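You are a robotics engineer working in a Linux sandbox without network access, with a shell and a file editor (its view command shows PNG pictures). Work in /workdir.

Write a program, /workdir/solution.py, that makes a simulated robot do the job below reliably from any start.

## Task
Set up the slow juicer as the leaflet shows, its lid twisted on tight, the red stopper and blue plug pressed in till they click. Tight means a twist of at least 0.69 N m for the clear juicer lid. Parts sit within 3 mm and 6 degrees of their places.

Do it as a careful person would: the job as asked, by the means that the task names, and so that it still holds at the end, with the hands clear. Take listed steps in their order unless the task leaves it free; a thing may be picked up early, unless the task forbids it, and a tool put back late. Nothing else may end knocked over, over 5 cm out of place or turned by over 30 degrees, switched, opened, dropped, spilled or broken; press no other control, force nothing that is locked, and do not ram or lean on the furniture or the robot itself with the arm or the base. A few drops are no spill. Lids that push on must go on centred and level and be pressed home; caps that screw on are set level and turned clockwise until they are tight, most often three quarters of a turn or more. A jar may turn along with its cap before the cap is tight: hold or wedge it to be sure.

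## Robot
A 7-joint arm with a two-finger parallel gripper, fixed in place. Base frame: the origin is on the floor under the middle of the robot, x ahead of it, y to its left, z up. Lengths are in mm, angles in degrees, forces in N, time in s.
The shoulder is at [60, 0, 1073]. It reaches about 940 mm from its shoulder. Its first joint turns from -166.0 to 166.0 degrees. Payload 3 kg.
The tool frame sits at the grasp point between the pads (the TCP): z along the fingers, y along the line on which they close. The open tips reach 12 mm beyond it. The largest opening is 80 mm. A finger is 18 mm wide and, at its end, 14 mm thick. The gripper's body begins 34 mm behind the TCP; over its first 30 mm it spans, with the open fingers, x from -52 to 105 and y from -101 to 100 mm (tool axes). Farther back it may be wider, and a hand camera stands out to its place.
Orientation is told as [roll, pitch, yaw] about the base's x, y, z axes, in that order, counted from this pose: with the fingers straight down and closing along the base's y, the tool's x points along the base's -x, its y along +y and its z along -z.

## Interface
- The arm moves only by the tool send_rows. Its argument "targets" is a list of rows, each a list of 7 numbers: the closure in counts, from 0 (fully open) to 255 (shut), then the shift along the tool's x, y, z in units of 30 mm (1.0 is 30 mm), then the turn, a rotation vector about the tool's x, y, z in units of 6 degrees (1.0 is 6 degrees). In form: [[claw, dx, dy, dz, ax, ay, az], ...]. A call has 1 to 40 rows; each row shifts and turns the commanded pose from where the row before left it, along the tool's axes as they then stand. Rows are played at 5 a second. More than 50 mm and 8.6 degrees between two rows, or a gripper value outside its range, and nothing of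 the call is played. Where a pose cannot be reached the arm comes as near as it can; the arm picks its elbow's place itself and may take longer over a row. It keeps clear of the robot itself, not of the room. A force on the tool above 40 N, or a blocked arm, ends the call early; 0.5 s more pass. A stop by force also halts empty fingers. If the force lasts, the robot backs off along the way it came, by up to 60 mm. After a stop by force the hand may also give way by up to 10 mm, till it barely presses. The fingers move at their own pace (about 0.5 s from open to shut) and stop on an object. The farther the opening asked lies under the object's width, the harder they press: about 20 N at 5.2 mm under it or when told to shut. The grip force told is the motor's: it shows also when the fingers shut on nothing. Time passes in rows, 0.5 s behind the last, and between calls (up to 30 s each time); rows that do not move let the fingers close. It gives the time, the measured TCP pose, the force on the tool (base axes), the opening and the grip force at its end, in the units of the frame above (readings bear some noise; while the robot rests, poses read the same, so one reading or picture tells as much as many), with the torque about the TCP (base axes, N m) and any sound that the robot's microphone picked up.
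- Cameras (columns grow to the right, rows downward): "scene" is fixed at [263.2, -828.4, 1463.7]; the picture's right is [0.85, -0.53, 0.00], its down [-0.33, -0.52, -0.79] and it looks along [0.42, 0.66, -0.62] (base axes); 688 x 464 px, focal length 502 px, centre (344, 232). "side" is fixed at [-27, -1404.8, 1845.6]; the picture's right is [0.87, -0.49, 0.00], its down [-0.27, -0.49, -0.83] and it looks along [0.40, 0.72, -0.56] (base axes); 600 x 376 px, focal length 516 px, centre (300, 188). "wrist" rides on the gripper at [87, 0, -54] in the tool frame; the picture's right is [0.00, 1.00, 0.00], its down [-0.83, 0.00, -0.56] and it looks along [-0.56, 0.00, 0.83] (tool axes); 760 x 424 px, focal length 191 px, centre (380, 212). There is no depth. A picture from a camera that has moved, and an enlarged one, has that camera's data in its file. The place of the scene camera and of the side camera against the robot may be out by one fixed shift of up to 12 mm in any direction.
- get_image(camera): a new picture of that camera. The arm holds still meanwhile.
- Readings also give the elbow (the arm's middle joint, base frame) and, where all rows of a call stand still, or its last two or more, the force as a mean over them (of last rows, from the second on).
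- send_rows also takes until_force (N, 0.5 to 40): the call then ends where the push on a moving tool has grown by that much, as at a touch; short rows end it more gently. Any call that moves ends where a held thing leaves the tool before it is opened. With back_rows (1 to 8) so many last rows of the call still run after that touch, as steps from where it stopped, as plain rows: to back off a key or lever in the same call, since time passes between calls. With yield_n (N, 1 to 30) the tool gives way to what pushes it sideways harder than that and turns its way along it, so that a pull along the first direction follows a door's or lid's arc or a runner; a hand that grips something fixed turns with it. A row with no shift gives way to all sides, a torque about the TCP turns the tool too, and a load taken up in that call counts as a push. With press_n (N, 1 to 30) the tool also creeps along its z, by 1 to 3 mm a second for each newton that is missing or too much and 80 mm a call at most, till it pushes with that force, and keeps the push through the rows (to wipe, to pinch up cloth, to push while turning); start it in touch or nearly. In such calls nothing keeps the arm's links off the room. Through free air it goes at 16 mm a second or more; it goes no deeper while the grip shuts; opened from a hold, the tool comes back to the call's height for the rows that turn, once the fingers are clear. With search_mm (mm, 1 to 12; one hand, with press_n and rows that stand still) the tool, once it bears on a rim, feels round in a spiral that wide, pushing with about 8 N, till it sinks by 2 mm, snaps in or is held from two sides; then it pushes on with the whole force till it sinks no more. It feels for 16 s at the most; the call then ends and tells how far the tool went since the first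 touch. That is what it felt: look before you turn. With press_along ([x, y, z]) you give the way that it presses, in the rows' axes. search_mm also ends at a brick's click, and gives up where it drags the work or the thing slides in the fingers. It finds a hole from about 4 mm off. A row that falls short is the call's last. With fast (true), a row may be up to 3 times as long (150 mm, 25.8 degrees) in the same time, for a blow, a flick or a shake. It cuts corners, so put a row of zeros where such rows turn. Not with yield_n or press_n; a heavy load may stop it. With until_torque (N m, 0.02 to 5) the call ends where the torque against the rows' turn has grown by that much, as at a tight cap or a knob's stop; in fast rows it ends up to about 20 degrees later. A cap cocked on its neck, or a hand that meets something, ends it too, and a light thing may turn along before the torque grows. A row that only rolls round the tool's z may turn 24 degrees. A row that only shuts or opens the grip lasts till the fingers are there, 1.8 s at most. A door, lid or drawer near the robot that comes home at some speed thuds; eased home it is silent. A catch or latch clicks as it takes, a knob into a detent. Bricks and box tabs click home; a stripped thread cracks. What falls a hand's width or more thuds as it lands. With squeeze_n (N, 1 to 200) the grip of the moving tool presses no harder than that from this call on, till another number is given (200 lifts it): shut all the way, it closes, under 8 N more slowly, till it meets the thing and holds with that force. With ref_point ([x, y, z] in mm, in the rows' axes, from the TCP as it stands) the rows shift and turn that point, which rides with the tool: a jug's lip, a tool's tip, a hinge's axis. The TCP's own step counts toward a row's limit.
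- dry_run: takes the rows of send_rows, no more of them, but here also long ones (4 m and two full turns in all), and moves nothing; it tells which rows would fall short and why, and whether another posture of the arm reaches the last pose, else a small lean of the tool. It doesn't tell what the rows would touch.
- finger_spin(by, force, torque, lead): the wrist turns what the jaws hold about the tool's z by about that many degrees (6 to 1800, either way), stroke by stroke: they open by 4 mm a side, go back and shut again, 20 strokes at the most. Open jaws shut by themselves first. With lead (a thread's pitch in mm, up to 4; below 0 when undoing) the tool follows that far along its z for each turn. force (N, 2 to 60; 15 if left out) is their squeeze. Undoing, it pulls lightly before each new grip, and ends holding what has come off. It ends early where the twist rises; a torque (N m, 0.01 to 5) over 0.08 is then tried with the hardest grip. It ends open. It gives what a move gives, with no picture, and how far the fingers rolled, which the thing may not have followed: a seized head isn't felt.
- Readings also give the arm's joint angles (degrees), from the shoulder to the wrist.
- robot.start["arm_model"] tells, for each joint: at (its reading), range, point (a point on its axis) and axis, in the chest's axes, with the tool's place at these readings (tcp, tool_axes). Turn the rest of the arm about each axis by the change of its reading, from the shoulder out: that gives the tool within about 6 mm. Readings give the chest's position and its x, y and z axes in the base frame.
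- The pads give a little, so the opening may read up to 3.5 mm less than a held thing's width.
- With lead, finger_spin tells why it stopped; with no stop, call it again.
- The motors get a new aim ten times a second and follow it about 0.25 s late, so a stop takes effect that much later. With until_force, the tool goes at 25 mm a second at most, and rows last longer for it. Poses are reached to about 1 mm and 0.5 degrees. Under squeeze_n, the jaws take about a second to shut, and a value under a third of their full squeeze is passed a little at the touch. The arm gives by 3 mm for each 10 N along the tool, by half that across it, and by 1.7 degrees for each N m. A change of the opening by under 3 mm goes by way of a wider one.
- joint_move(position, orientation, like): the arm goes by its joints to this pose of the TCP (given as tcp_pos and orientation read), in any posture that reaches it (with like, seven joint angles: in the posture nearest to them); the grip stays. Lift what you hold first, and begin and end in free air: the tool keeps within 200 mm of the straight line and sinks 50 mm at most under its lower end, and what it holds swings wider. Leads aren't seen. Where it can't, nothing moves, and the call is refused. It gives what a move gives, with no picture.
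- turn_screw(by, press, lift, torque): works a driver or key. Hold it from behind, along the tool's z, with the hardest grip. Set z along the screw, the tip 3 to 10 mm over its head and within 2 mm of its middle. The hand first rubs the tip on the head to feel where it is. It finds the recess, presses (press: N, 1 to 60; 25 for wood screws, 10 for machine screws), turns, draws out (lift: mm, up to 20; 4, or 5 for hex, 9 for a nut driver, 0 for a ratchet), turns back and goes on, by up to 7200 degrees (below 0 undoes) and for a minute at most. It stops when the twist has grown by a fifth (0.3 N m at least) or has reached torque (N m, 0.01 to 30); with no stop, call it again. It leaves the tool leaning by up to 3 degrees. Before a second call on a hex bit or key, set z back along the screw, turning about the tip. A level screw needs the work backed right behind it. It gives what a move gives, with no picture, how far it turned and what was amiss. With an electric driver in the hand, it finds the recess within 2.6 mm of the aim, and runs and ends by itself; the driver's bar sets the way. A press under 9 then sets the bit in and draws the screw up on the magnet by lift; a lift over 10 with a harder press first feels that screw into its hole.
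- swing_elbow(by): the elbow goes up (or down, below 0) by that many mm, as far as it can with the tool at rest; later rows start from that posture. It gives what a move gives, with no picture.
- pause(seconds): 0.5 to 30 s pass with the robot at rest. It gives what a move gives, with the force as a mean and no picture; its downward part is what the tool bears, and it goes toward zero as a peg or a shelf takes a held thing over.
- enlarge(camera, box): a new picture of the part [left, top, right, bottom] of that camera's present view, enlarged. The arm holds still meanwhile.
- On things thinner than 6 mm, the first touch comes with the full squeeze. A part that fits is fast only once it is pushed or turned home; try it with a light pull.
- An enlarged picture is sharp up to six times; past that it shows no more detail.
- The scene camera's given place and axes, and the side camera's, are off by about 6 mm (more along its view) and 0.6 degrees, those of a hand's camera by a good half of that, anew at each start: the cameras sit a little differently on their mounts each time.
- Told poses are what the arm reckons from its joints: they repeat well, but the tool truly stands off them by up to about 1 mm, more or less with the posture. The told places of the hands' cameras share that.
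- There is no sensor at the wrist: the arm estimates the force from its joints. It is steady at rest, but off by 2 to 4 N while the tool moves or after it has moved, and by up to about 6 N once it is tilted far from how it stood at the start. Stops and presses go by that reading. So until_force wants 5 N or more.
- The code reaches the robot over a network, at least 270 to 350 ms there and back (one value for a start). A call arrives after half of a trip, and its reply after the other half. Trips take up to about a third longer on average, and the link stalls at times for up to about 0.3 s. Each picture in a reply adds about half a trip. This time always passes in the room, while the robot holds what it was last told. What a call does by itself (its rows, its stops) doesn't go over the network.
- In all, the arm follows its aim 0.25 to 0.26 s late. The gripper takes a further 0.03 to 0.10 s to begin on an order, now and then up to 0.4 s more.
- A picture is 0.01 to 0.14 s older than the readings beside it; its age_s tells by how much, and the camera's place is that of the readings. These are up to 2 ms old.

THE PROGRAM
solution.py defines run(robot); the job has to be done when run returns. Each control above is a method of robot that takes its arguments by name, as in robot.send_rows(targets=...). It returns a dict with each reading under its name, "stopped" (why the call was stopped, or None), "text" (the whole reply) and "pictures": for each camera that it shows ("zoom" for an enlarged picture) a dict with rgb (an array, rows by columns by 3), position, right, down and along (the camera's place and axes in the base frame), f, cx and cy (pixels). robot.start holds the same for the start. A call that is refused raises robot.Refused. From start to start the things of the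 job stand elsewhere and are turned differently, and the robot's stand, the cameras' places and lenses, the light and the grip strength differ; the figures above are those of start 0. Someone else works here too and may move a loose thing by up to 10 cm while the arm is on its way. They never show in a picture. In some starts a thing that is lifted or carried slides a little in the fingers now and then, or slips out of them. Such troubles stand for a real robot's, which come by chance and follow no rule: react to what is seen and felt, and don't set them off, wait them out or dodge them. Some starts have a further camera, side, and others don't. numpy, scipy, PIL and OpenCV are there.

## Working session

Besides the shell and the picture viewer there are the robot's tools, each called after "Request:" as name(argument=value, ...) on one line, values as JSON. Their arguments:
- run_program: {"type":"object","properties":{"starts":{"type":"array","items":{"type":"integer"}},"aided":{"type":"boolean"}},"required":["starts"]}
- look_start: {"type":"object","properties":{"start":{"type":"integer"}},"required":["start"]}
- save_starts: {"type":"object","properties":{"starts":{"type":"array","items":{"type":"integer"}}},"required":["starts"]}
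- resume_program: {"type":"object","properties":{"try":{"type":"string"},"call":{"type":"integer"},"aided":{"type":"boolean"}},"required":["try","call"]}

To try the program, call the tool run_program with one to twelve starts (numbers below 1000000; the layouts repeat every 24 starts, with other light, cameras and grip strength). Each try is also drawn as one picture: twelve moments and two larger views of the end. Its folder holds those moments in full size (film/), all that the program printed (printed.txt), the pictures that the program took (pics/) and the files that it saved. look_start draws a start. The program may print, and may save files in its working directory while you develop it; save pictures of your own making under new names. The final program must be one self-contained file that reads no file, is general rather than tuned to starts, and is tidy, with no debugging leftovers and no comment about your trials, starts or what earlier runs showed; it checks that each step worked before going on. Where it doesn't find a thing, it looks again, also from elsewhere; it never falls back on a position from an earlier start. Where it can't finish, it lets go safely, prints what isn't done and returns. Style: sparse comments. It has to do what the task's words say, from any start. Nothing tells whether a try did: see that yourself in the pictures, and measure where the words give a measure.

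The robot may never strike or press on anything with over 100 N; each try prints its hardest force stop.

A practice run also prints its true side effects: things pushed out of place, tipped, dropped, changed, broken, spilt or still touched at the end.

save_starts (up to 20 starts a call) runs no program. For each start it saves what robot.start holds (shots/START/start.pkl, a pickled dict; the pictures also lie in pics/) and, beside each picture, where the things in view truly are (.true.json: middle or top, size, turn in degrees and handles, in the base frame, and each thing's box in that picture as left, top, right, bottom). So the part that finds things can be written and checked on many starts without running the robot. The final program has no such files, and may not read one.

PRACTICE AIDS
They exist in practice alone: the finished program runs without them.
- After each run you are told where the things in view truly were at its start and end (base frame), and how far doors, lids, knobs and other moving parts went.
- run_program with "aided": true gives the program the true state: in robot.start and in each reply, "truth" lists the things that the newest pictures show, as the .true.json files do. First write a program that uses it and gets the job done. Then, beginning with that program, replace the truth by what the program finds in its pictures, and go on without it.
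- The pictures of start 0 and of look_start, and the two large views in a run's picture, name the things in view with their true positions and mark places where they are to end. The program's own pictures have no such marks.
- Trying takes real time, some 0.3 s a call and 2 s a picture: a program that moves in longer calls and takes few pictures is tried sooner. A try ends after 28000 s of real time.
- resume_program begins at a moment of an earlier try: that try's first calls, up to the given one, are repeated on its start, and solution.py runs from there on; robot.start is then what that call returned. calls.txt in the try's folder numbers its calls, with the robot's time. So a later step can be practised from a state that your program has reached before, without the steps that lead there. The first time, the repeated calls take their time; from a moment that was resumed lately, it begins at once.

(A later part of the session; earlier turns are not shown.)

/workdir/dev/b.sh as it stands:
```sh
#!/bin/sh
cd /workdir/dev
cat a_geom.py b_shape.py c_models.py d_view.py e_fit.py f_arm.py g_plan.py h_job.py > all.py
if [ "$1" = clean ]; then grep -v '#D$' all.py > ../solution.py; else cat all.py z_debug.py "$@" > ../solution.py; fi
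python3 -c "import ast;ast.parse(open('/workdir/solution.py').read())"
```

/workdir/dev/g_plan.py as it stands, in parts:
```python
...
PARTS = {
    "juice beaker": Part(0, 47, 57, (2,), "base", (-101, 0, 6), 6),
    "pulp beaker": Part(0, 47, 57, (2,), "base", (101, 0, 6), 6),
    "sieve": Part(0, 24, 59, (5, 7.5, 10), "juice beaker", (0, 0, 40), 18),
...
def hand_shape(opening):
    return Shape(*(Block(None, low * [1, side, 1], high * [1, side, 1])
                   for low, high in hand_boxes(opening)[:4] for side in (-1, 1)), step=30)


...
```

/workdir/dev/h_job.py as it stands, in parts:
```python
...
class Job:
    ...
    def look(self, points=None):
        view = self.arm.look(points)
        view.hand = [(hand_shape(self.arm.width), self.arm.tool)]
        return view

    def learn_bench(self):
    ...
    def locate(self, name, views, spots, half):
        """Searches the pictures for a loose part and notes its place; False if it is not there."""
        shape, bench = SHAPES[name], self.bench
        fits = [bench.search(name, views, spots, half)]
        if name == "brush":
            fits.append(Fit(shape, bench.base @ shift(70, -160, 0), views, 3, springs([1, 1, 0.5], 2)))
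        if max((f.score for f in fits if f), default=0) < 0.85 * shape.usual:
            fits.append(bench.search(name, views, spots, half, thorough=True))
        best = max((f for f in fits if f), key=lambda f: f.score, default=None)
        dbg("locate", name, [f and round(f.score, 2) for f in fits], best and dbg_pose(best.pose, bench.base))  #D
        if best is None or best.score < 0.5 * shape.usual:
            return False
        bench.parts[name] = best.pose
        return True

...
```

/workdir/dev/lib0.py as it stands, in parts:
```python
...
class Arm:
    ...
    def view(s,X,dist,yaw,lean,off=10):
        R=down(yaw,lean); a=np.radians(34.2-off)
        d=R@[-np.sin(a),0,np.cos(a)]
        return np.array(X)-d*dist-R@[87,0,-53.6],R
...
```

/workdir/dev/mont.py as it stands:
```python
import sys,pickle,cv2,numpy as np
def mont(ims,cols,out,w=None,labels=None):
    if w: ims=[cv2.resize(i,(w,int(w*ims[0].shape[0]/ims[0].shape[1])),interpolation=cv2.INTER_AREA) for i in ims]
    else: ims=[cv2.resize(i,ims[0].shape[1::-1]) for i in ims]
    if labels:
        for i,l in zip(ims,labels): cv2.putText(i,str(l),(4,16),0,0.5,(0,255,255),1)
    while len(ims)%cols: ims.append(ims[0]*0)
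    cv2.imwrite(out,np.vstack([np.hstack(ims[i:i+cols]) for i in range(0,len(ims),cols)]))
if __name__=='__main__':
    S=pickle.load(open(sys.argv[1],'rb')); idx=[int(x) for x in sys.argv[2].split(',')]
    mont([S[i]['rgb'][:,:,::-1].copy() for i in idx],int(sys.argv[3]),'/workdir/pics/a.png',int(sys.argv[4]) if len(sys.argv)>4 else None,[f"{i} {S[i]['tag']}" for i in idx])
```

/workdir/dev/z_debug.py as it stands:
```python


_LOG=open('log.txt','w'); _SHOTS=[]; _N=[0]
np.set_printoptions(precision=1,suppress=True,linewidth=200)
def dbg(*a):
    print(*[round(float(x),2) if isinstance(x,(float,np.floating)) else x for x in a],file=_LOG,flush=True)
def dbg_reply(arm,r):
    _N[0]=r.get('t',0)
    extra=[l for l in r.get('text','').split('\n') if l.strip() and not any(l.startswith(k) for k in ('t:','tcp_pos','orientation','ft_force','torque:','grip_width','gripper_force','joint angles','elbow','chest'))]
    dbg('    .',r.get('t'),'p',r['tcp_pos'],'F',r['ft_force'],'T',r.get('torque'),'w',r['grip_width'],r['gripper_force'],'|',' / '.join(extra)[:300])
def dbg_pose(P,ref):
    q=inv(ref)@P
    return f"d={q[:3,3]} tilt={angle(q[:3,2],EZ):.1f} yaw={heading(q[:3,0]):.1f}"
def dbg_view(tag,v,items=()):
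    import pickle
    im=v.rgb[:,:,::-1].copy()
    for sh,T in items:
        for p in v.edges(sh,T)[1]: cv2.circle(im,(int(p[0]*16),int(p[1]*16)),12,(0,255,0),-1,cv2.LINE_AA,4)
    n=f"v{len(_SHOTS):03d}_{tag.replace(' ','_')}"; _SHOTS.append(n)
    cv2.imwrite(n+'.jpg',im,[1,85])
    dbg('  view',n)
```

```bash
cd /workdir/runs/006_start4; cut -c1-250 log.txt; ls
```

```text
    . 0.0 p [324.6, 455.0, 1110.2] F [0.0, 0.0, 0.0] T [0.0, 0.0, 0.0] w 80.0 0.1 | 
    . 4.3 p [557.6, 352.1, 1061.8] F [-0.2, 0.7, -0.2] T [-0.06, -0.13, 0.07] w 80.0 0.0 | joints allow a turn about the tool's z of: [30.0, -300.0]
  travel err d=[-0.3  0.1  0.6] tilt=0.2 yaw=0.0 strain 0.52 elbow [-5.1  7.4 -0.5] [44.8, 11.1, -10.1, 105.7, 1.9, 63.2, 91.4]
    . 8.4 p [494.3, 335.7, 982.8] F [-1.2, 0.2, 1.0] T [-0.1, -0.17, 0.02] w 80.0 0.0 | joints allow a turn about the tool's z of: [120.0, -210.0]
  travel err d=[ 0.1  0.8 -0.8] tilt=0.3 yaw=-0.1 strain 0.0 elbow [-0.3  2.  -0.1] [40.3, 6.3, -2.7, 124.4, 0.8, 49.4, -0.6]
    . 12.6 p [527.8, 390.9, 1062.5] F [0.5, 1.2, -1.5] T [-0.27, -0.07, -0.02] w 80.0 0.0 | joints allow a turn about the tool's z of: [210.0, -120.0]
  travel err d=[ 0.5 -0.1 -0.1] tilt=0.2 yaw=0.0 strain 0.0 elbow [-1.4  1.2 -0.3] [41.6, 11.0, -1.8, 105.5, 0.1, 63.5, -92.9]
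    . 16.4 p [492.2, 332.6, 1067.5] F [-0.8, -0.5, 1.4] T [0.29, -0.25, 0.02] w 80.0 0.1 | joints allow a turn about the tool's z of: [290.0, -20.0]
  travel err d=[0.3 0.4 0.8] tilt=0.1 yaw=-0.2 strain 0.44 elbow [-0.5  0.2 -0.1] [35.6, -0.2, 2.0, 119.3, 0.0, 60.7, -180.2]
base [542.1 373.5 762. ] -44.68 mount [ 88.8   0.7 -53.6] [0.6 0.6 0.6 0.6]
    . 22.9 p [188.0, 584.4, 1092.8] F [-1.3, -0.3, 1.4] T [-0.03, -0.25, 0.01] w 80.0 0.1 | joints allow a turn about the tool's z of: [80.0, -240.0]
  travel err d=[-0.9  0.1 -0.8] tilt=0.4 yaw=0.3 strain 0.0 elbow [15.5 -3.7 -0.2] [53.8, 8.4, 25.2, 105.7, -3.9, 66.4, 35.3]
    . 25.7 p [329.2, 443.6, 1092.2] F [0.0, 1.5, -0.7] T [-0.26, -0.02, 0.03] w 80.0 0.1 | joints allow a turn about the tool's z of: [100.0, -220.0]
  travel err d=[-0.1  0.7 -0.2] tilt=0.1 yaw=0.0 strain 0.0 elbow [-7.1  5.1  0.4] [42.4, -6.0, 15.9, 122.1, 1.7, 63.7, 12.2]
    . 28.4 p [471.8, 302.6, 1092.2] F [0.2, 0.7, 0.1] T [-0.22, -0.03, 0.07] w 80.0 0.1 | joints allow a turn about the tool's z of: [130.0, -200.0]
  travel err d=[-0.1  0.1 -0.2] tilt=0.1 yaw=-0.1 strain 0.0 elbow [-1.6  2.7  0.2] [32.1, -7.1, 4.1, 123.6, 0.7, 63.6, -9.6]
    . 31.2 p [615.2, 161.7, 1092.5] F [-0.1, 0.7, 1.0] T [-0.03, 0.11, 0.07] w 80.0 0.1 | joints allow a turn about the tool's z of: [150.0, -180.0]
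  travel err d=[-0.8 -0.9 -0.5] tilt=0.2 yaw=-0.1 strain 0.0 elbow [-0.6  2.2  0.3] [21.8, 4.4, -5.8, 109.8, 0.6, 66.0, -29.6]
leaflet 0.69 d=[164.2 203.  -12. ] tilt=0.0 yaw=-11.6
  view v000_leaflet
    . 34.7 p [755.7, 21.4, 1092.8] F [-0.5, 1.2, 0.6] T [-0.1, 0.13, 0.06] w 80.0 0.1 | joints allow a turn about the tool's z of: [180.0, -170.0]
  travel err d=[ 0.2  0.5 -0.8] tilt=0.2 yaw=0.0 strain 0.0 elbow [ 0.1 22.  -1.7] [13.4, 27.3, -15.3, 78.3, 7.0, 75.2, -47.3]
locate brush [0.27, 0.32, 0.09] d=[  70.1 -160.1    0.1] tilt=0.4 yaw=-0.0
locate hopper [0.43, 0.27] d=[414.1  20.2   0.8] tilt=0.6 yaw=-0.0
locate sieve [0.73] d=[ 207.9 -221.3    0.6] tilt=0.2 yaw=-90.0
locate strainer [0.54] d=[-230.5 -118.8    1. ] tilt=0.2 yaw=-0.0
locate auger [0.44] d=[ 127.3 -130.2    0.6] tilt=0.9 yaw=-0.0
locate seal [0.58] d=[ -90.4 -118.1    0.7] tilt=0.5 yaw=-0.0
locate plug [0.58] d=[ 124.6 -227.1    1. ] tilt=1.4 yaw=0.0
locate stopper [0.57] d=[-159.5 -193.9    0.9] tilt=0.9 yaw=-0.0
locate wiper [0.61] d=[-408.  -173.2    1. ] tilt=0.2 yaw=159.4
locate lid [0.36, 0.36] d=[228.   28.9   0.6] tilt=0.2 yaw=134.8
locate drum [0.41, 0.37] d=[-382.7   64.2   -0.2] tilt=0.5 yaw=-53.1
locate pulp beaker [0.52, 0.56] d=[ 478.5 -148.1   48.1] tilt=175.8 yaw=179.9
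locate pusher [0.52, 0.52] d=[ 338.7 -112.4    0.2] tilt=0.5 yaw=-0.0
locate juice beaker [0.37, 0.37] d=[-222.6 -233.8   -1.5] tilt=24.3 yaw=-90.0
  view v001_survey
  view v002_survey
  view v003_survey
  view v004_survey
  view v005_survey
  view v006_survey
  view v007_survey
  view v008_survey
  view v009_survey
MOVE juice beaker True 2.28 32.0 75 t 34.7
    . 70.4 p [190.1, 362.7, 911.3] F [0.6, 1.1, 0.7] T [-0.05, 0.13, 0.07] w 75.0 0.1 | joints allow a turn about the tool's z of: [110.0, -210.0]
  travel err d=[-0.4  0.9  0.3] tilt=0.3 yaw=-0.1 strain 0.0 elbow [-18.6   3.6  -1. ] [43.9, -6.1, 34.0, 150.4, -24.7, 48.9, 6.0]
  refit juice beaker [0.6] [1.] d=[-0.2  0.4  0.9] tilt=0.2 yaw=0.0
  view v010_juice_beaker
    . 72.4 p [191.2, 362.6, 845.8] F [0.1, 1.6, 0.8] T [-0.18, -0.07, -0.01] w 75.0 0.1 | joints allow a turn about the tool's z of: [100.0, -230.0]
  travel err d=[-0.8 -0.   1.1] tilt=0.2 yaw=0.2 strain 0.0 elbow [20.7 -4.9 -0.5] [42.3, 6.7, 33.0, 149.6, -39.2, 42.9, 19.0]
  refit juice beaker [0.6 0.6] [1. 1.] d=[ 0.4 -0.2 -1. ] tilt=0.3 yaw=-0.0
  view v011_juice_beaker
    . 74.0 p [196.1, 358.3, 832.6] F [-0.1, 1.0, 1.2] T [-0.23, -0.04, 0.2] w 75.0 0.1 | joints allow a turn about the tool's z of: [100.0, -240.0]
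    . 76.1 p [204.5, 350.8, 804.7] F [1.0, 0.8, 0.6] T [-0.08, 0.13, 0.01] w 75.0 0.0 | joints allow a turn about the tool's z of: [90.0, -240.0]
  grasp err d=[-0.1  0.8  0.1] tilt=0.2 yaw=0.0
    . 77.8 p [204.6, 350.9, 804.9] F [1.0, 1.1, 0.5] T [-0.09, 0.02, -0.09] w 55.5 27.2 | mean force: [1.03, 1.09, 0.42] / joints allow a turn about the tool's z of: [90.0, -240.0]
    . 79.2 p [204.9, 350.4, 839.4] F [0.2, 0.9, 0.4] T [-0.06, 0.12, -0.09] w 55.5 26.7 | joints allow a turn about the tool's z of: [100.0, -230.0]
    . 83.0 p [469.1, 445.0, 838.5] F [0.6, 1.0, -0.2] T [-0.19, 0.15, -0.05] w 55.5 26.8 | joints allow a turn about the tool's z of: [240.0, -160.0]
  travel err d=[ 0.3 -0.4 -0.9] tilt=0.3 yaw=0.2 strain 0.0 elbow [ 33.1 -24.   -4.2] [37.3, 32.3, 17.6, 111.9, -56.5, 51.5, -50.5]
  in hand 0.63 [1.] tool [ 0.1  0.5 -0.2] d=[ 0.4 -0.4  0.2] tilt=0.2 yaw=-0.0
  host 0.09 [0.2] d=[0.1 0.2 0. ] tilt=0.0 yaw=-0.0
  view v012_juice_beaker_hover
    . 84.8 p [469.6, 444.6, 828.0] F [0.4, 2.0, 0.9] T [-0.38, 0.21, -0.22] w 55.5 27.2 | joints allow a turn about the tool's z of: [240.0, -160.0]
  above err d=[ 0.5  0.1 11.6] tilt=0.1 yaw=-0.0
    . 87.3 p [469.1, 445.2, 819.1] F [0.0, 0.8, 2.2] T [-0.17, 0.07, 0.07] w 55.5 27.3 | joints allow a turn about the tool's z of: [240.0, -160.0] / stopped in row 8: the force on the tool changed by as much as was asked; the commanded pose now lies
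  down d=[-0.2 -0.3  2.7] tilt=0.1 yaw=-0.1
    . 104.7 p [470.5, 445.6, 818.5] F [-3.3, 2.1, 9.8] T [-0.33, 0.34, -0.15] w 55.2 26.0 | mean force: [0.34, 0.64, 8.23] / joints allow a turn about the tool's z of: [240.0, -160.0] / the tool went since the first touch: [1.3, 0.2, -0.7]
  searched d=[-0.2  0.9  2.1] tilt=0.5 yaw=4.1
    . 106.3 p [470.2, 445.5, 818.4] F [1.2, 1.1, 1.2] T [-0.1, 0.18, -0.08] w 65.4 0.1 | mean force: [0.94, 1.02, 1.44] / joints allow a turn about the tool's z of: [240.0, -160.0]
    . 108.0 p [451.4, 455.8, 853.3] F [-0.1, 2.0, 1.5] T [-0.22, -0.06, -0.14] w 65.4 0.1 | joints allow a turn about the tool's z of: [240.0, -160.0]
  refit juice beaker [0.6] [1.] d=[-0.1 -1.6  0.9] tilt=0.7 yaw=0.0
  view v013_juice_beaker
  seated juice beaker d=[-0.3 -0.4  3.1] tilt=1.1 yaw=4.0
MOVE None False inf None 80 t 108.0
calls.txt
film
film.png
log.txt
pics
printed.txt
solution.py
v000_leaflet.jpg
v001_survey.jpg
v002_survey.jpg
v003_survey.jpg
v004_survey.jpg
v005_survey.jpg
v006_survey.jpg
v007_survey.jpg
v008_survey.jpg
v009_survey.jpg
v010_juice_beaker.jpg
v011_juice_beaker.jpg
v012_juice_beaker_hover.jpg
v013_juice_beaker.jpg
```

```bash
cd /workdir/runs/006_start4; ls pics | head; df -h . | tail -1; cat > /workdir/dev/m.py <<'E'
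import sys,glob,cv2
sys.path.insert(0,'/workdir/dev')
from mont import mont
run=glob.glob(f'/workdir/runs/{sys.argv[1]}*')[0]
fs=[]
for a in sys.argv[3:]:
    fs+=sorted(glob.glob(f'{run}/v{int(a):03d}*.jpg' if a.isdigit() else f'{run}/v*{a}*.jpg'))
c=int(sys.argv[2])
mont([cv2.imread(f) for f in fs],c,'/workdir/pics/a.png',min(760,1520//c),[f.split('/')[-1][:-4] for f in fs])
E
python3 /workdir/dev/m.py 006 2 0 9 8 11 12 13; grep "stopped in\|since the" log.txt | cut -c150-
```

```text
000_scene.json
000_scene.png
000_side.json
000_side.png
000_wrist.json
000_wrist.png
002_zoom.json
002_zoom.png
005_zoom.json
005_zoom.png
/dev/vda        252G  2.0G   80G   3% /
 stopped in row 8: the force on the tool changed by as much as was asked; the commanded pose now lies on the row's line, as far along as the tool got
t the tool's z of: [240.0, -160.0] / the tool went since the first touch: [1.3, 0.2, -0.7]
```

View /workdir/pics/a.png

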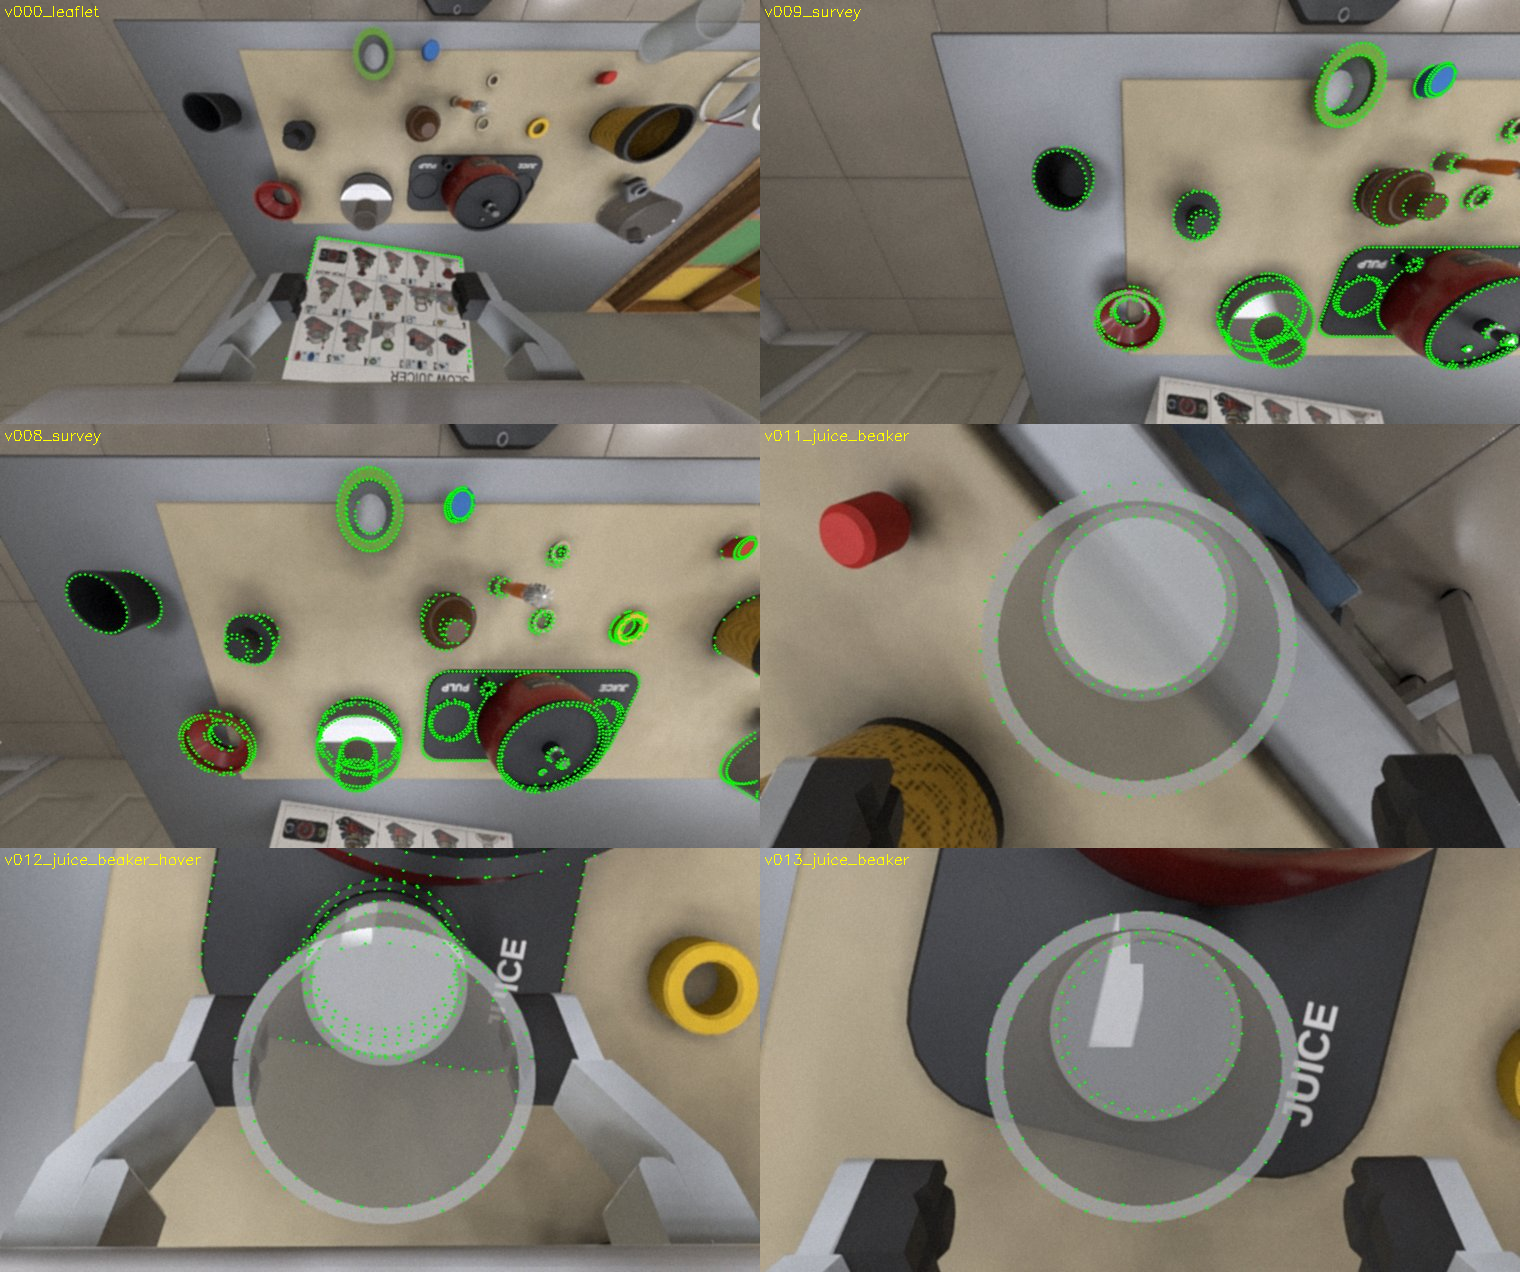

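```bash
cd /workdir/dev; python3 - <<'E'
s=open('g_plan.py').read()
s=s.replace('(-101, 0, 6), 6)','(-101, 0, 8), 4)').replace('(101, 0, 6), 6)','(101, 0, 8), 4)')
open('g_plan.py','w').write(s)
s=open('h_job.py').read()
s=s.replace("key=lambda f: f.score, default=None)","key=lambda f: f.score * (1 if f.pose[2, 2] > 0.7 else 0.8), default=None)")
s=s.replace('''        view.hand = [(hand_shape(self.arm.width), self.arm.tool)]
''','''        view.hand = [(hand_shape(self.arm.width), self.arm.tool)]
        dbg_meta(self, view)  #D
''')
open('h_job.py','w').write(s)
s=open('z_debug.py').read()
s=s.replace("'elbow','chest')","'elbow','chest','joints allow')")
s+='''_META=[]
def dbg_meta(job,v):
    import pickle
    _META.append(dict(tool=v.tool,mount=job.arm.mount,f=v.f,cx=v.centre[0]+.5,cy=v.centre[1]+.5,width=job.arm.width,held=job.held,in_hand=job.in_hand,t=_N[0],
        base=job.bench and job.bench.base,leaflet=job.bench and job.bench.leaflet,parts=job.bench and dict(job.bench.parts),loose=list(job.loose)))
    pickle.dump(_META,open('meta.pkl','wb')); v.number=len(_META)-1
'''
s=s.replace("dbg('  view',n)","dbg('  view',n,'#',getattr(v,'number',None))")
open('z_debug.py','w').write(s)
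E
./b.sh
```

```text
(no output)
```

Request:
run_program(starts=[4], aided=true)

```text
start 4: the program ran to its end; ended at 685 s after 247 calls; force stops 0; side effects: none; picture: runs/007_start4/film.png
truly, at the start (base frame, mm): clear juice beaker middle [211.0, 356.0, 786.0], turned 54.0 degrees; black pulp beaker middle [779.0, -69.0, 779.0], turned -151.0 degrees; green froth sieve middle [535.0, 70.0, 776.0], turned 100.0 degrees; clear juicing drum middle [316.0, 689.0, 790.0], turned -98.0 degrees; yellow shaft seal middle [396.0, 354.0, 768.0], turned -21.0 degrees; white wiper frame middle [131.0, 538.0, 794.0], turned 114.0 degrees; gold strainer basket middle [296.0, 452.0, 800.0], turned 48.0 degrees; brown auger middle [543.0, 191.0, 805.0], turned 30.0 degrees; red hopper middle [851.0, 96.0, 783.0], turned 105.0 degrees; black pusher middle [704.0, 55.0, 801.0], turned -166.0 degrees; orange cleaning brush middle [479.0, 211.0, 818.0], turned -45.0 degrees; clear juicer lid middle [725.0, 233.0, 810.0], turned -45.0 degrees; red spout stopper middle [293.0, 349.0, 774.0], turned 76.0 degrees; blue pulp plug middle [472.0, 125.0, 774.0], turned 90.0 degrees; juicer motor base middle [543.0, 373.0, 820.0], turned -45.0 degrees; beige prep board middle [501.0, 331.0, 767.0], turned -45.0 degrees
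truly, at the end (base frame, mm): clear juice beaker middle [471.0, 445.0, 799.0], turned 118.0 degrees; black pulp beaker middle [614.0, 302.0, 799.0], turned -131.0 degrees; green froth sieve middle [471.0, 446.0, 824.0], turned 162.0 degrees; clear juicing drum middle [543.0, 374.0, 870.0], turned -44.0 degrees; yellow shaft seal middle [543.0, 373.0, 854.0], turned -42.0 degrees; white wiper frame middle [543.0, 374.0, 880.0], turned 132.0 degrees; gold strainer basket middle [544.0, 374.0, 886.0], turned 122.0 degrees; brown auger middle [543.0, 373.0, 903.0], turned 74.0 degrees; red hopper middle [544.0, 374.0, 991.0], turned 69.0 degrees; black pusher middle [544.0, 374.0, 989.0], turned -85.0 degrees; orange cleaning brush middle [553.0, 286.0, 826.0], turned -75.0 degrees; clear juicer lid middle [544.0, 373.0, 936.0], turned 137.0 degrees; red spout stopper middle [425.0, 353.0, 771.0], turned -101.0 degrees; blue pulp plug middle [604.0, 316.0, 894.0], turned 2.0 degrees; juicer motor base middle [543.0, 373.0, 820.0], turned -45.0 degrees; beige prep board middle [501.0, 331.0, 767.0], turned -45.0 degrees
```

```bash
cd /workdir/runs/007_start4; sed -n '/^MOVE juice/,$p' log.txt | grep -v "travel err\|view v\|grasp err" | grep -v '^    \..*| $' | sed 's/the force on the tool changed by as much as was asked; the commanded pose now lies on the row.s line, as far along as the tool got/FORCE/' | cut -c1-260
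```

```text
MOVE juice beaker True 2.28 32.0 75 t 34.5
  refit juice beaker [0.6] [1.] d=[-0.8  1.3  0.5] tilt=0.3 yaw=0.0
  refit juice beaker [0.6 0.6] [1. 1.] d=[ 0.4 -0.4 -0.4] tilt=0.2 yaw=-0.0
    . 77.5 p [204.9, 350.7, 804.8] F [0.7, 0.8, 0.0] T [-0.09, -0.08, -0.11] w 55.5 27.0 | mean force: [0.73, 0.75, 0.05]
  in hand 0.63 [1.] tool [-0.1  0.6 -0.9] d=[ 0.1 -0.8  0.8] tilt=0.4 yaw=0.0
  host 0.09 [0.2] d=[0.3 0.2 0. ] tilt=0.0 yaw=0.0
  above err d=[ 0.1  0.3 10.9] tilt=0.2 yaw=0.4
    . 87.0 p [469.8, 445.6, 819.0] F [0.4, 0.4, 0.8] T [-0.09, 0.07, 0.01] w 55.5 27.4 | stopped in row 8: FORCE
  down d=[-0.4 -0.   0.6] tilt=0.1 yaw=-0.2
    . 88.2 p [469.9, 445.5, 819.1] F [0.7, 1.0, 0.2] T [-0.18, 0.2, 0.05] w 64.5 0.1 | mean force: [0.59, 0.71, 0.27]
  refit juice beaker [0.6] [1.] d=[-0.5 -0.2 -0.1] tilt=1.1 yaw=0.0
  seated juice beaker d=[-0.9  0.1  0.5] tilt=1.2 yaw=-0.2
MOVE pulp beaker True 0.7 0.0 75 t 89.8
  refit pulp beaker [0.8] [1.] d=[-1.3 -0.  -0.5] tilt=0.5 yaw=0.0
  refit pulp beaker [0.8 0.8] [1. 1.] d=[0.2 0.3 0.8] tilt=0.1 yaw=-0.0
    . 103.5 p [778.7, -67.8, 798.6] F [0.2, 1.0, -0.1] T [-0.22, -0.01, 0.07] w 56.7 27.0 | mean force: [0.25, 1.03, -0.1]
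  in hand 0.56 [1.] tool [ 0.2 -0.1 -0.7] d=[ 0.2 -0.   0.7] tilt=0.2 yaw=-0.0
  host 0.31 [0.2] d=[-1.6  0.2  0. ] tilt=0.0 yaw=-0.0
  above err d=[-0.  -1.   9.3] tilt=0.2 yaw=-0.2
    . 113.2 p [613.7, 302.6, 818.7] F [1.5, -1.8, 0.7] T [-0.04, 0.06, 0.07] w 56.4 26.6 | stopped in row 7: FORCE
  down d=[ 0.7 -1.1  0.5] tilt=0.1 yaw=0.2
    . 114.5 p [613.2, 304.1, 818.5] F [-0.1, -0.7, 0.9] T [0.14, 0.02, 0.01] w 64.5 0.0 | mean force: [0.17, -0.77, 0.85]
  refit pulp beaker [0.7] [1.] d=[ 1.  -0.4  0.1] tilt=0.4 yaw=0.0
  seated pulp beaker d=[ 0.3 -0.8  0.7] tilt=0.3 yaw=0.2
MOVE sieve True 1.19 10.0 77 t 116.2
  refit sieve [0.9] [1.] d=[-0.5  0.3 -0.6] tilt=0.8 yaw=0.0
  refit sieve [0.9 0.9] [1. 1.] d=[ 0.2 -0.2  0.4] tilt=0.3 yaw=0.0
    . 127.6 p [534.3, 70.4, 791.4] F [-0.6, 0.1, 0.8] T [-0.08, -0.06, 0.13] w 58.0 27.1 | mean force: [-0.5, 0.14, 0.98]
  in hand 0.79 [1.] tool [0.1 0.3 0.1] d=[ 0.1 -0.3 -0.1] tilt=0.3 yaw=0.0
  host 0.45 [0.5] d=[-0.4 -0.   0. ] tilt=0.0 yaw=0.0
  above err d=[ 0.2  0.2 23.5] tilt=0.3 yaw=0.4
    . 138.6 p [470.6, 445.0, 841.0] F [-0.8, 1.0, 1.6] T [-0.33, 0.01, -0.03] w 58.0 27.2 | stopped in row 14: FORCE
  down d=[0.2 0.1 2.3] tilt=0.2 yaw=-0.1
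    . 156.0 p [469.9, 443.7, 838.9] F [-0.1, 1.8, 6.8] T [-0.04, 0.1, 0.02] w 58.0 27.0 | mean force: [-1.02, 0.72, 8.73] / the tool went since the first touch: [-0.7, -1.6, -1.7]
  searched d=[ 1.3 -0.7  0.2] tilt=0.2 yaw=1.1
    . 157.7 p [469.8, 443.6, 838.9] F [0.7, 0.8, 0.3] T [-0.25, 0.04, 0.1] w 67.0 0.2 | mean force: [0.71, 0.64, 0.57]
  refit sieve [0.9] [1.] d=[-1.7  1.2 -0.1] tilt=0.4 yaw=-0.0
  seated sieve d=[-0.9  0.5  0.2] tilt=0.3 yaw=1.1
MOVE drum True 0.0 0.0 22 t 159.3
  refit drum [0.6] [1.] d=[-0.6 -0.   0.7] tilt=0.6 yaw=-0.4
  refit drum [0.6 0.6] [1. 1.] d=[0.2 0.1 0.2] tilt=0.1 yaw=0.1
    . 173.2 p [361.7, 663.2, 809.4] F [-0.1, -1.2, 0.7] T [-0.01, 0.1, 0.21] w 4.7 26.8 | mean force: [0.0, -0.68, 0.65]
  in hand 0.42 [0.9] tool [-0.4 -0.3  0.6] d=[-0.3  0.4 -0.6] tilt=0.5 yaw=-0.4
  host 0.2 [0.6] d=[-0.1 -0.5 -0. ] tilt=0.0 yaw=-0.1
  above err d=[ 0.6 -0.  42.9] tilt=0.0 yaw=0.7
    . 185.5 p [589.4, 396.4, 889.1] F [-0.5, 0.7, 1.1] T [-0.11, -0.19, 0.17] w 4.7 26.8 | stopped in row 24: FORCE
  down d=[-0.2  0.4  0.5] tilt=0.1 yaw=-0.2
    . 186.7 p [589.1, 395.6, 889.1] F [-0.2, 1.2, 0.7] T [-0.05, -0.04, 0.09] w 11.5 0.0 | mean force: [-0.27, 1.1, 0.78]
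  refit drum [0.5] [1.] d=[ 0.3 -0.5  0.2] tilt=0.2 yaw=-0.0
  seated drum d=[-0.  -0.5  0.7] tilt=0.2 yaw=-0.3
MOVE stopper True 2.94 32.0 36 t 188.4
  refit stopper [0.8] [1.] d=[0.3 1.1 0.1] tilt=1.2 yaw=-0.0
  refit stopper [0.8 0.9] [1. 1.] d=[-0.1  0.2 -0.2] tilt=0.3 yaw=0.0
    . 204.3 p [294.5, 347.0, 782.7] F [-1.7, 0.8, 2.4] T [-0.39, -0.2, 0.25] w 17.1 27.0 | mean force: [-1.36, 0.58, 2.58]
  in hand 0.68 [1.] tool [ 0.3  0.1 -0.7] d=[0.1 0.1 0.8] tilt=0.8 yaw=-0.0
  host 0.1 [0.] d=[-0.6  0.2  0. ] tilt=0.0 yaw=-0.0
  above err d=[-0.1  0.7 13.9] tilt=0.4 yaw=0.2
    . 216.8 p [477.7, 438.0, 897.5] F [1.0, -0.2, 3.6] T [0.0, -0.05, -0.19] w 17.1 27.0 | stopped in row 10: FORCE
  down d=[ 0.4 -0.2  1.8] tilt=0.3 yaw=0.2
    . 223.9 p [469.3, 445.5, 860.4] F [0.3, 0.0, 3.0] T [-0.26, 0.11, 0.01] w 17.1 26.6 | mean force: [-1.13, 2.31, 8.55] / the tool went since the first touch: [-8.2, 7.0, -36.3] / stopped in row 10: it sank and bears again, or is held from two sides; the com
  searched d=[ 11.3   0.5 -35.3] tilt=0.8 yaw=-0.3
    . 225.4 p [469.2, 445.2, 859.9] F [0.6, 0.1, 1.2] T [-0.24, 0.37, 0.08] w 26.0 0.2 | mean force: [0.53, -0.09, 1.33]
  refit stopper [0.] [0.] d=[ 0.  0. -0.] tilt=0.0 yaw=0.0
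  seated stopper d=[ 11.9   0.2 -35.3] tilt=0.8 yaw=-0.3
MOVE plug True 2.32 10.0 42 t 227.0
  refit plug [0.9] [1.] d=[-0.1  0.7 -1.3] tilt=1.6 yaw=-0.0
  refit plug [0.9 0.8] [1. 1.] d=[-0.3 -0.1  0.6] tilt=0.1 yaw=0.0
    . 240.1 p [471.1, 125.1, 783.6] F [0.2, 1.5, 0.5] T [-0.31, 0.06, 0.0] w 22.9 27.5 | mean force: [0.03, 1.48, 0.77]
  in hand 0.69 [1.] tool [ 0.2 -0.1 -0.1] d=[ 0.1 -0.2  0.1] tilt=0.4 yaw=-0.0
  host 0.2 [0.1] d=[0.4 0.5 0. ] tilt=0.0 yaw=0.1
  above err d=[ 0.6 -0.3 14.1] tilt=0.4 yaw=-0.2
    . 250.3 p [604.9, 311.6, 899.5] F [-1.2, -1.3, 3.5] T [-0.04, 0.16, 0.05] w 22.9 26.4 | stopped in row 10: FORCE
  down d=[0.  1.6 2.3] tilt=0.5 yaw=-0.3
    . 257.4 p [619.6, 299.1, 863.9] F [-1.0, 0.3, 5.0] T [-0.13, 0.11, 0.08] w 22.9 26.7 | mean force: [2.11, -2.9, 9.5] / the tool went since the first touch: [14.6, -12.3, -35.0] / stopped in row 10: it sank and bears again, or is held from two sides; the co
  searched d=[ -1.5  17.6 -33. ] tilt=8.4 yaw=0.7
    . 258.9 p [619.7, 299.1, 863.4] F [-1.0, 0.6, 2.9] T [-0.04, -0.1, 0.06] w 31.9 0.3 | mean force: [-0.87, 0.48, 3.15]
  refit plug [0.1] [0.4] d=[ 1.9  0.3 -3.1] tilt=12.6 yaw=1.0
  seated plug d=[ -0.3  17.9 -36.2] tilt=18.5 yaw=3.3
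MOVE seal True 6.17 0.0 52 t 260.6
  refit seal [0.8] [1.] d=[ 0.3  0.7 -1.4] tilt=1.4 yaw=-0.0
  refit seal [0.8 0.9] [1. 1.] d=[-0.2 -0.1  1.1] tilt=0.6 yaw=-0.0
    . 276.6 p [394.5, 353.1, 781.7] F [0.4, 0.4, 0.9] T [-0.16, 0.09, 0.06] w 32.9 26.9 | mean force: [0.08, 0.06, 0.81]
  in hand 0.68 [1.] tool [0.1 0.  0.1] d=[-0.1 -0.1 -0.1] tilt=0.5 yaw=0.0
  host 0.31 [0.6] d=[0.2 0.4 0. ] tilt=0.0 yaw=-0.0
  above err d=[-0.6 -0.1 55.9] tilt=0.2 yaw=-0.3
    . 289.8 p [541.8, 373.3, 867.4] F [-0.5, 0.1, 2.1] T [-0.17, -0.09, 0.05] w 32.9 26.5 | stopped in row 30: FORCE
  down d=[ 0.1 -0.2  0.2] tilt=0.2 yaw=0.2
    . 291.2 p [541.8, 373.3, 867.4] F [-0.2, 0.1, 1.5] T [-0.13, -0.1, 0.12] w 41.9 0.1 | mean force: [-0.27, 0.06, 1.54]
  refit seal [0.8] [0.7] d=[-0.1 -0.5  0.2] tilt=0.6 yaw=-0.0
  seated seal d=[ 0.1 -0.2  0.4] tilt=0.4 yaw=0.2
MOVE wiper True 1.21 0.0 23.3 t 292.9
  refit wiper [0.7] [1.] d=[ 0.2  0.9 -0.8] tilt=0.1 yaw=-0.1
  refit wiper [0.6 0.7] [1.  0.9] d=[-0.  -0.   0.3] tilt=0.1 yaw=-0.0
    . 307.4 p [135.2, 584.3, 825.7] F [0.1, -0.5, 0.8] T [-0.08, 0.09, 0.07] w 4.3 27.4 | mean force: [0.16, -0.56, 0.83]
  in hand 0.6 [0.8] tool [ 1.2 -0.4 -0.4] d=[0.3 1.2 0.4] tilt=0.3 yaw=1.4
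  host 0.29 [0.7] d=[ 0.3  0.1 -0. ] tilt=0.0 yaw=-0.0
  above err d=[-0.1  0.1 56.2] tilt=0.0 yaw=0.4
    . 321.7 p [530.2, 419.0, 911.6] F [0.2, 0.2, 2.5] T [0.26, 0.16, 0.11] w 4.3 26.8 | stopped in row 31: FORCE
  down d=[0.  0.3 0.6] tilt=0.0 yaw=0.3
    . 322.9 p [530.2, 419.0, 911.6] F [0.3, 0.8, 1.9] T [0.04, 0.26, -0.04] w 13.3 0.0 | mean force: [0.35, 0.62, 1.86]
  refit wiper [0.6] [0.9] d=[-0.   0.4  0.2] tilt=0.1 yaw=-0.1
  seated wiper d=[0.3 0.8 0.7] tilt=0.1 yaw=0.1
MOVE strainer True 1.33 0.0 21.8 t 324.6
  refit strainer [0.7] [1.] d=[ 0.7  1.4 -1.7] tilt=0.5 yaw=-0.0
  refit strainer [0.7 0.8] [1. 1.] d=[-0.5  0.3  0.5] tilt=0.3 yaw=0.0
    . 339.6 p [313.0, 489.1, 839.8] F [-0.1, 0.7, 1.0] T [-0.14, 0.1, 0.03] w 3.7 26.9 | mean force: [-0.12, 0.74, 1.04]
  in hand 0.6 [0.9] tool [-0.2  0.3  0. ] d=[ 0.1  0.3 -0. ] tilt=0.2 yaw=0.0
  host 0.32 [0.5] d=[-0.3 -0.3 -0. ] tilt=0.0 yaw=-0.1
  above err d=[ 0.1  0.  69.8] tilt=0.1 yaw=0.6
    . 355.1 p [508.0, 397.9, 925.6] F [-0.5, 0.4, 2.3] T [-0.24, 0.04, 0.02] w 3.7 26.8 | stopped in row 38: FORCE
  down d=[0.5 0.7 0.1] tilt=0.1 yaw=0.1
    . 356.5 p [508.0, 397.9, 925.6] F [-0.4, 0.7, 1.6] T [-0.3, -0.02, -0.02] w 11.8 0.0 | mean force: [-0.4, 0.65, 1.58]
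  refit strainer [0.7] [1.] d=[-0.1 -0.7  0. ] tilt=0.2 yaw=0.0
  seated strainer d=[0.1 0.2 0.1] tilt=0.1 yaw=0.0
MOVE auger True 0.77 10.0 42 t 358.1
  refit auger [0.6] [1.] d=[ 2.1  1.  -0.9] tilt=1.4 yaw=-0.0
  refit auger [0.6 0.5] [1. 1.] d=[ 0.3 -0.2  0.4] tilt=0.1 yaw=-0.0
    . 368.7 p [542.1, 190.2, 840.7] F [0.6, 0.7, 2.5] T [-0.04, 0.09, 0.09] w 23.6 27.3 | mean force: [0.42, 0.76, 2.55]
  in hand 0.46 [1.] tool [-0.3  0.1 -0.3] d=[-0.3 -0.   0.4] tilt=0.3 yaw=0.0
  host 0.21 [0.1] d=[-0.   0.3 -0. ] tilt=0.0 yaw=-0.0
  above err d=[ 0.1 -0.7 76. ] tilt=0.2 yaw=0.3
    . 384.0 p [542.8, 373.1, 938.5] F [-0.3, 0.4, 2.3] T [0.01, -0.13, 0.32] w 23.6 27.0 | stopped in row 39: FORCE
  down d=[ 0.5 -0.1  6.3] tilt=0.1 yaw=-0.2
    . 401.4 p [542.2, 374.1, 939.0] F [2.3, -2.7, 5.8] T [-0.22, -0.11, 0.25] w 23.6 26.5 | mean force: [-0.43, -0.6, 7.1] / the tool went since the first touch: [-0.7, 1.0, 0.6]
  searched d=[-0.6  1.4  6.8] tilt=0.5 yaw=1.7
    . 403.5 p [542.1, 374.0, 939.0] F [0.3, -0.9, 0.3] T [0.11, 0.03, 0.08] w 32.5 0.0 | mean force: [0.31, -0.85, 0.34]
  refit auger [0.6] [0.7] d=[ 1.4 -1.9  0.1] tilt=0.4 yaw=-0.0
  seated auger d=[ 1.  -0.2  6.9] tilt=0.1 yaw=1.7
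MOVE lid True 0.0 0.0 66 t 405.1
  refit lid [0.4] [1.] d=[ 0.7 -1.6  0.3] tilt=0.2 yaw=-0.0
  refit lid [0.4 0.4] [1. 1.] d=[0.1 0.2 0.1] tilt=0.0 yaw=-0.0
    . 415.8 p [725.5, 232.9, 845.4] F [1.1, 0.0, 1.1] T [-0.02, 0.23, 0.05] w 47.1 26.9 | mean force: [0.73, -0.02, 0.96]
  in hand 0.32 [1.] tool [-0.9  0.3 -0.2] d=[-0.4  0.8  0.2] tilt=0.4 yaw=0.0
  host 0.24 [0.2] d=[-0.3 -0.3  0. ] tilt=0.0 yaw=0.0
  above err d=[ 0.3  0.3 58.8] tilt=0.3 yaw=-0.6
    . 430.4 p [541.4, 373.0, 972.9] F [-0.8, 0.0, 1.7] T [-0.15, -0.11, 0.14] w 47.1 26.8 | stopped in row 29: FORCE
  down d=[-0.2  0.2  6.4] tilt=0.2 yaw=-0.1
    . 447.8 p [540.7, 371.4, 972.8] F [2.7, 1.7, 6.6] T [-0.61, -0.05, 0.1] w 46.8 26.8 | mean force: [0.9, 1.18, 8.02] / the tool went since the first touch: [-0.5, -1.6, -0.1]
  searched d=[ 0.4 -1.3  6.3] tilt=0.3 yaw=0.4
    . 449.4 p [541.0, 371.9, 972.5] F [0.6, 0.9, 0.8] T [-0.24, 0.0, -0.08] w 55.8 0.0 | mean force: [0.67, 0.91, 0.75]
  refit lid [0.4] [0.8] d=[-0.2  0.1 -0.7] tilt=0.4 yaw=0.0
  seated lid d=[-0.  -1.5  5.7] tilt=0.1 yaw=0.4
    . 458.1 p [542.9, 373.6, 964.5] F [-0.7, -0.1, 0.4] T [-0.1, -0.09, 0.04] w 47.4 27.2 | mean force: [-0.67, -0.05, 0.47]
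    . 474.0 p [543.0, 374.0, 963.2] F [-1.2, 0.8, 1.3] T [-0.23, -0.08, -0.05] w 72.5 0.1 | mean force: [-1.13, 0.62, 1.32] / fingers rolled: 67.0 / strokes: 3 / stopped: the twist at the wrist rose to the torque asked for
    . 534.2 p [542.1, 374.1, 970.2] F [-0.7, 0.4, -0.5] T [-0.12, -0.16, -0.02] w 70.7 0.1 | mean force: [-0.77, 0.38, -0.48] / fingers rolled: 307.0 / strokes: 7 / stopped: the twist at the wrist rose to the torque asked for
    . 554.5 p [538.3, 367.5, 979.5] F [-0.5, 0.5, 1.6] T [-0.16, -0.28, 0.0] w 72.5 0.1 | mean force: [-0.57, 0.37, 1.56] / fingers rolled: 213.0 / strokes: 3 / stopped: the twist at the wrist rose to the torque asked for
    . 555.7 p [538.3, 367.5, 979.5] F [-0.5, 0.4, 1.6] T [-0.1, -0.23, 0.01] w 61.7 0.1 | mean force: [-0.5, 0.49, 1.52]
  refit lid [0.5] [0.8] d=[-0.1 -0.4  3.9] tilt=0.1 yaw=0.0
MOVE hopper True 0.09 0.0 22 t 557.4
  refit hopper [0.7] [1.] d=[0.3 0.1 0.4] tilt=0.6 yaw=0.0
  refit hopper [0.7 0.7] [1. 1.] d=[-0.2  0.3  0.2] tilt=0.1 yaw=0.0
    . 568.6 p [808.0, 107.3, 804.9] F [0.6, 1.5, 0.8] T [-0.22, 0.14, 0.02] w 3.7 27.1 | mean force: [0.55, 1.6, 0.75]
  in hand 0.58 [0.9] tool [0.3 0.2 0.6] d=[ 0.4 -0.1 -0.6] tilt=0.1 yaw=-0.0
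  host 0.21 [0.4] d=[0.2 0.1 0. ] tilt=0.0 yaw=0.0
  above err d=[ 0.1 -0.  19.5] tilt=0.1 yaw=-0.1
    . 579.1 p [517.4, 409.4, 1012.6] F [-0.6, 0.8, 1.8] T [-0.31, 0.16, 0.14] w 3.7 27.4 | stopped in row 12: FORCE
  down d=[-0.3 -0.4  3.9] tilt=0.1 yaw=-0.1
    . 596.8 p [512.9, 406.5, 1011.1] F [-2.1, 2.0, 11.5] T [-0.44, -0.08, 0.12] w 3.7 27.2 | mean force: [-1.76, 1.6, 8.55] / the tool went since the first touch: [-3.7, -2.9, -1.4]
  searched d=[1.6 2.  3.9] tilt=1.9 yaw=3.6
    . 598.5 p [513.1, 406.3, 1010.2] F [0.0, 1.0, 0.2] T [-0.06, -0.16, 0.19] w 11.5 0.0 | mean force: [-0.16, 1.03, 0.57]
  refit hopper [0.7] [0.9] d=[-0.4 -1.4  0.7] tilt=1.8 yaw=0.0
  seated hopper d=[1.1 0.6 4.6] tilt=0.1 yaw=3.6
MOVE pusher True 0.04 0.0 44 t 600.2
  refit pusher [0.6] [1.] d=[-0.2 -0.5 -0.6] tilt=0.1 yaw=-0.0
  refit pusher [0.6 0.7] [1. 1.] d=[0.1 0.1 1. ] tilt=0.1 yaw=-0.0
    . 611.2 p [704.0, 54.9, 832.4] F [0.4, 0.8, 1.5] T [-0.2, 0.1, -0.05] w 25.1 27.0 | mean force: [0.31, 0.74, 1.46]
  in hand 0.47 [1.] tool [-0.5  0.2 -0.2] d=[-0.1 -0.5  0.2] tilt=0.4 yaw=0.0
  host 0.31 [0.6] d=[ 0.3 -0.3  0. ] tilt=0.0 yaw=-0.0
  above err d=[ 0.6  0.9 67.5] tilt=0.1 yaw=0.2
    . 626.3 p [542.5, 373.1, 1019.7] F [0.0, -0.2, 0.9] T [0.0, -0.02, 0.13] w 25.1 26.9 | stopped in row 35: FORCE
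  down d=[-0.1  0.6  4.5] tilt=0.5 yaw=0.2
    . 643.8 p [544.3, 374.6, 1020.0] F [-5.1, 0.1, 8.0] T [-0.19, 0.24, -0.03] w 25.1 27.0 | mean force: [-0.51, -0.19, 8.18] / the tool went since the first touch: [1.5, 1.0, 0.1]
  searched d=[-2.   0.7  4.8] tilt=0.0 yaw=0.4
    . 645.8 p [543.7, 374.3, 1020.0] F [-0.7, 1.3, -0.2] T [-0.25, 0.02, -0.09] w 34.1 0.1 | mean force: [-0.7, 1.26, -0.23]
  refit pusher [0.8] [0.8] d=[0.7 0.6 0.4] tilt=0.1 yaw=-0.0
  seated pusher d=[-1.1  0.9  5.3] tilt=0.1 yaw=0.4
MOVE brush True 7.12 60.0 30 t 647.5
  refit brush [0.] [0.] d=[-5.   2.1  2.8] tilt=3.7 yaw=0.0
  refit brush [0. 0.] [0. 0.] d=[-0.7 -0.2  0. ] tilt=0.9 yaw=-0.0
    . 661.6 p [480.0, 208.9, 830.6] F [-0.5, 1.6, 1.5] T [-0.01, -0.17, 0.26] w 11.2 27.2 | mean force: [-0.35, 1.39, 1.2]
  in hand 0.0 [0.] tool [0. 0. 0.] d=[0. 0. 0.] tilt=0.0 yaw=-0.0
  host 0.29 [0.1] d=[-0.1  0.2  0. ] tilt=0.1 yaw=-0.2
  above err d=[ 0.6 -0.3 32.7] tilt=0.1 yaw=-0.3
    . 670.0 p [551.8, 285.0, 864.6] F [-0.1, 0.1, 1.8] T [-0.2, -0.03, 0.33] w 11.2 26.5 | stopped in row 4: FORCE
  down d=[ 0.6 -0.3 29.5] tilt=0.1 yaw=-0.2
    . 675.1 p [552.3, 287.6, 838.7] F [-0.5, 0.3, 1.0] T [-0.08, -0.16, 0.08] w 11.2 26.8 | mean force: [-0.83, 0.17, 7.29] / the tool went since the first touch: [0.6, 2.4, -25.6] / stopped in row 10: it sank and bears again, or is held from two sides; the co
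  searched d=[-3.3  0.2  3.6] tilt=1.3 yaw=0.1
    . 676.4 p [552.3, 287.6, 838.6] F [-0.4, 0.5, 0.1] T [-0.15, -0.02, 0.11] w 20.1 0.1 | mean force: [-0.38, 0.5, 0.08]
  refit brush [0.] [0.] d=[ 3.8 -1.3  0.1] tilt=0.7 yaw=0.0
  seated brush d=[ 0.3 -1.2  3.8] tilt=1.5 yaw=-0.1
```

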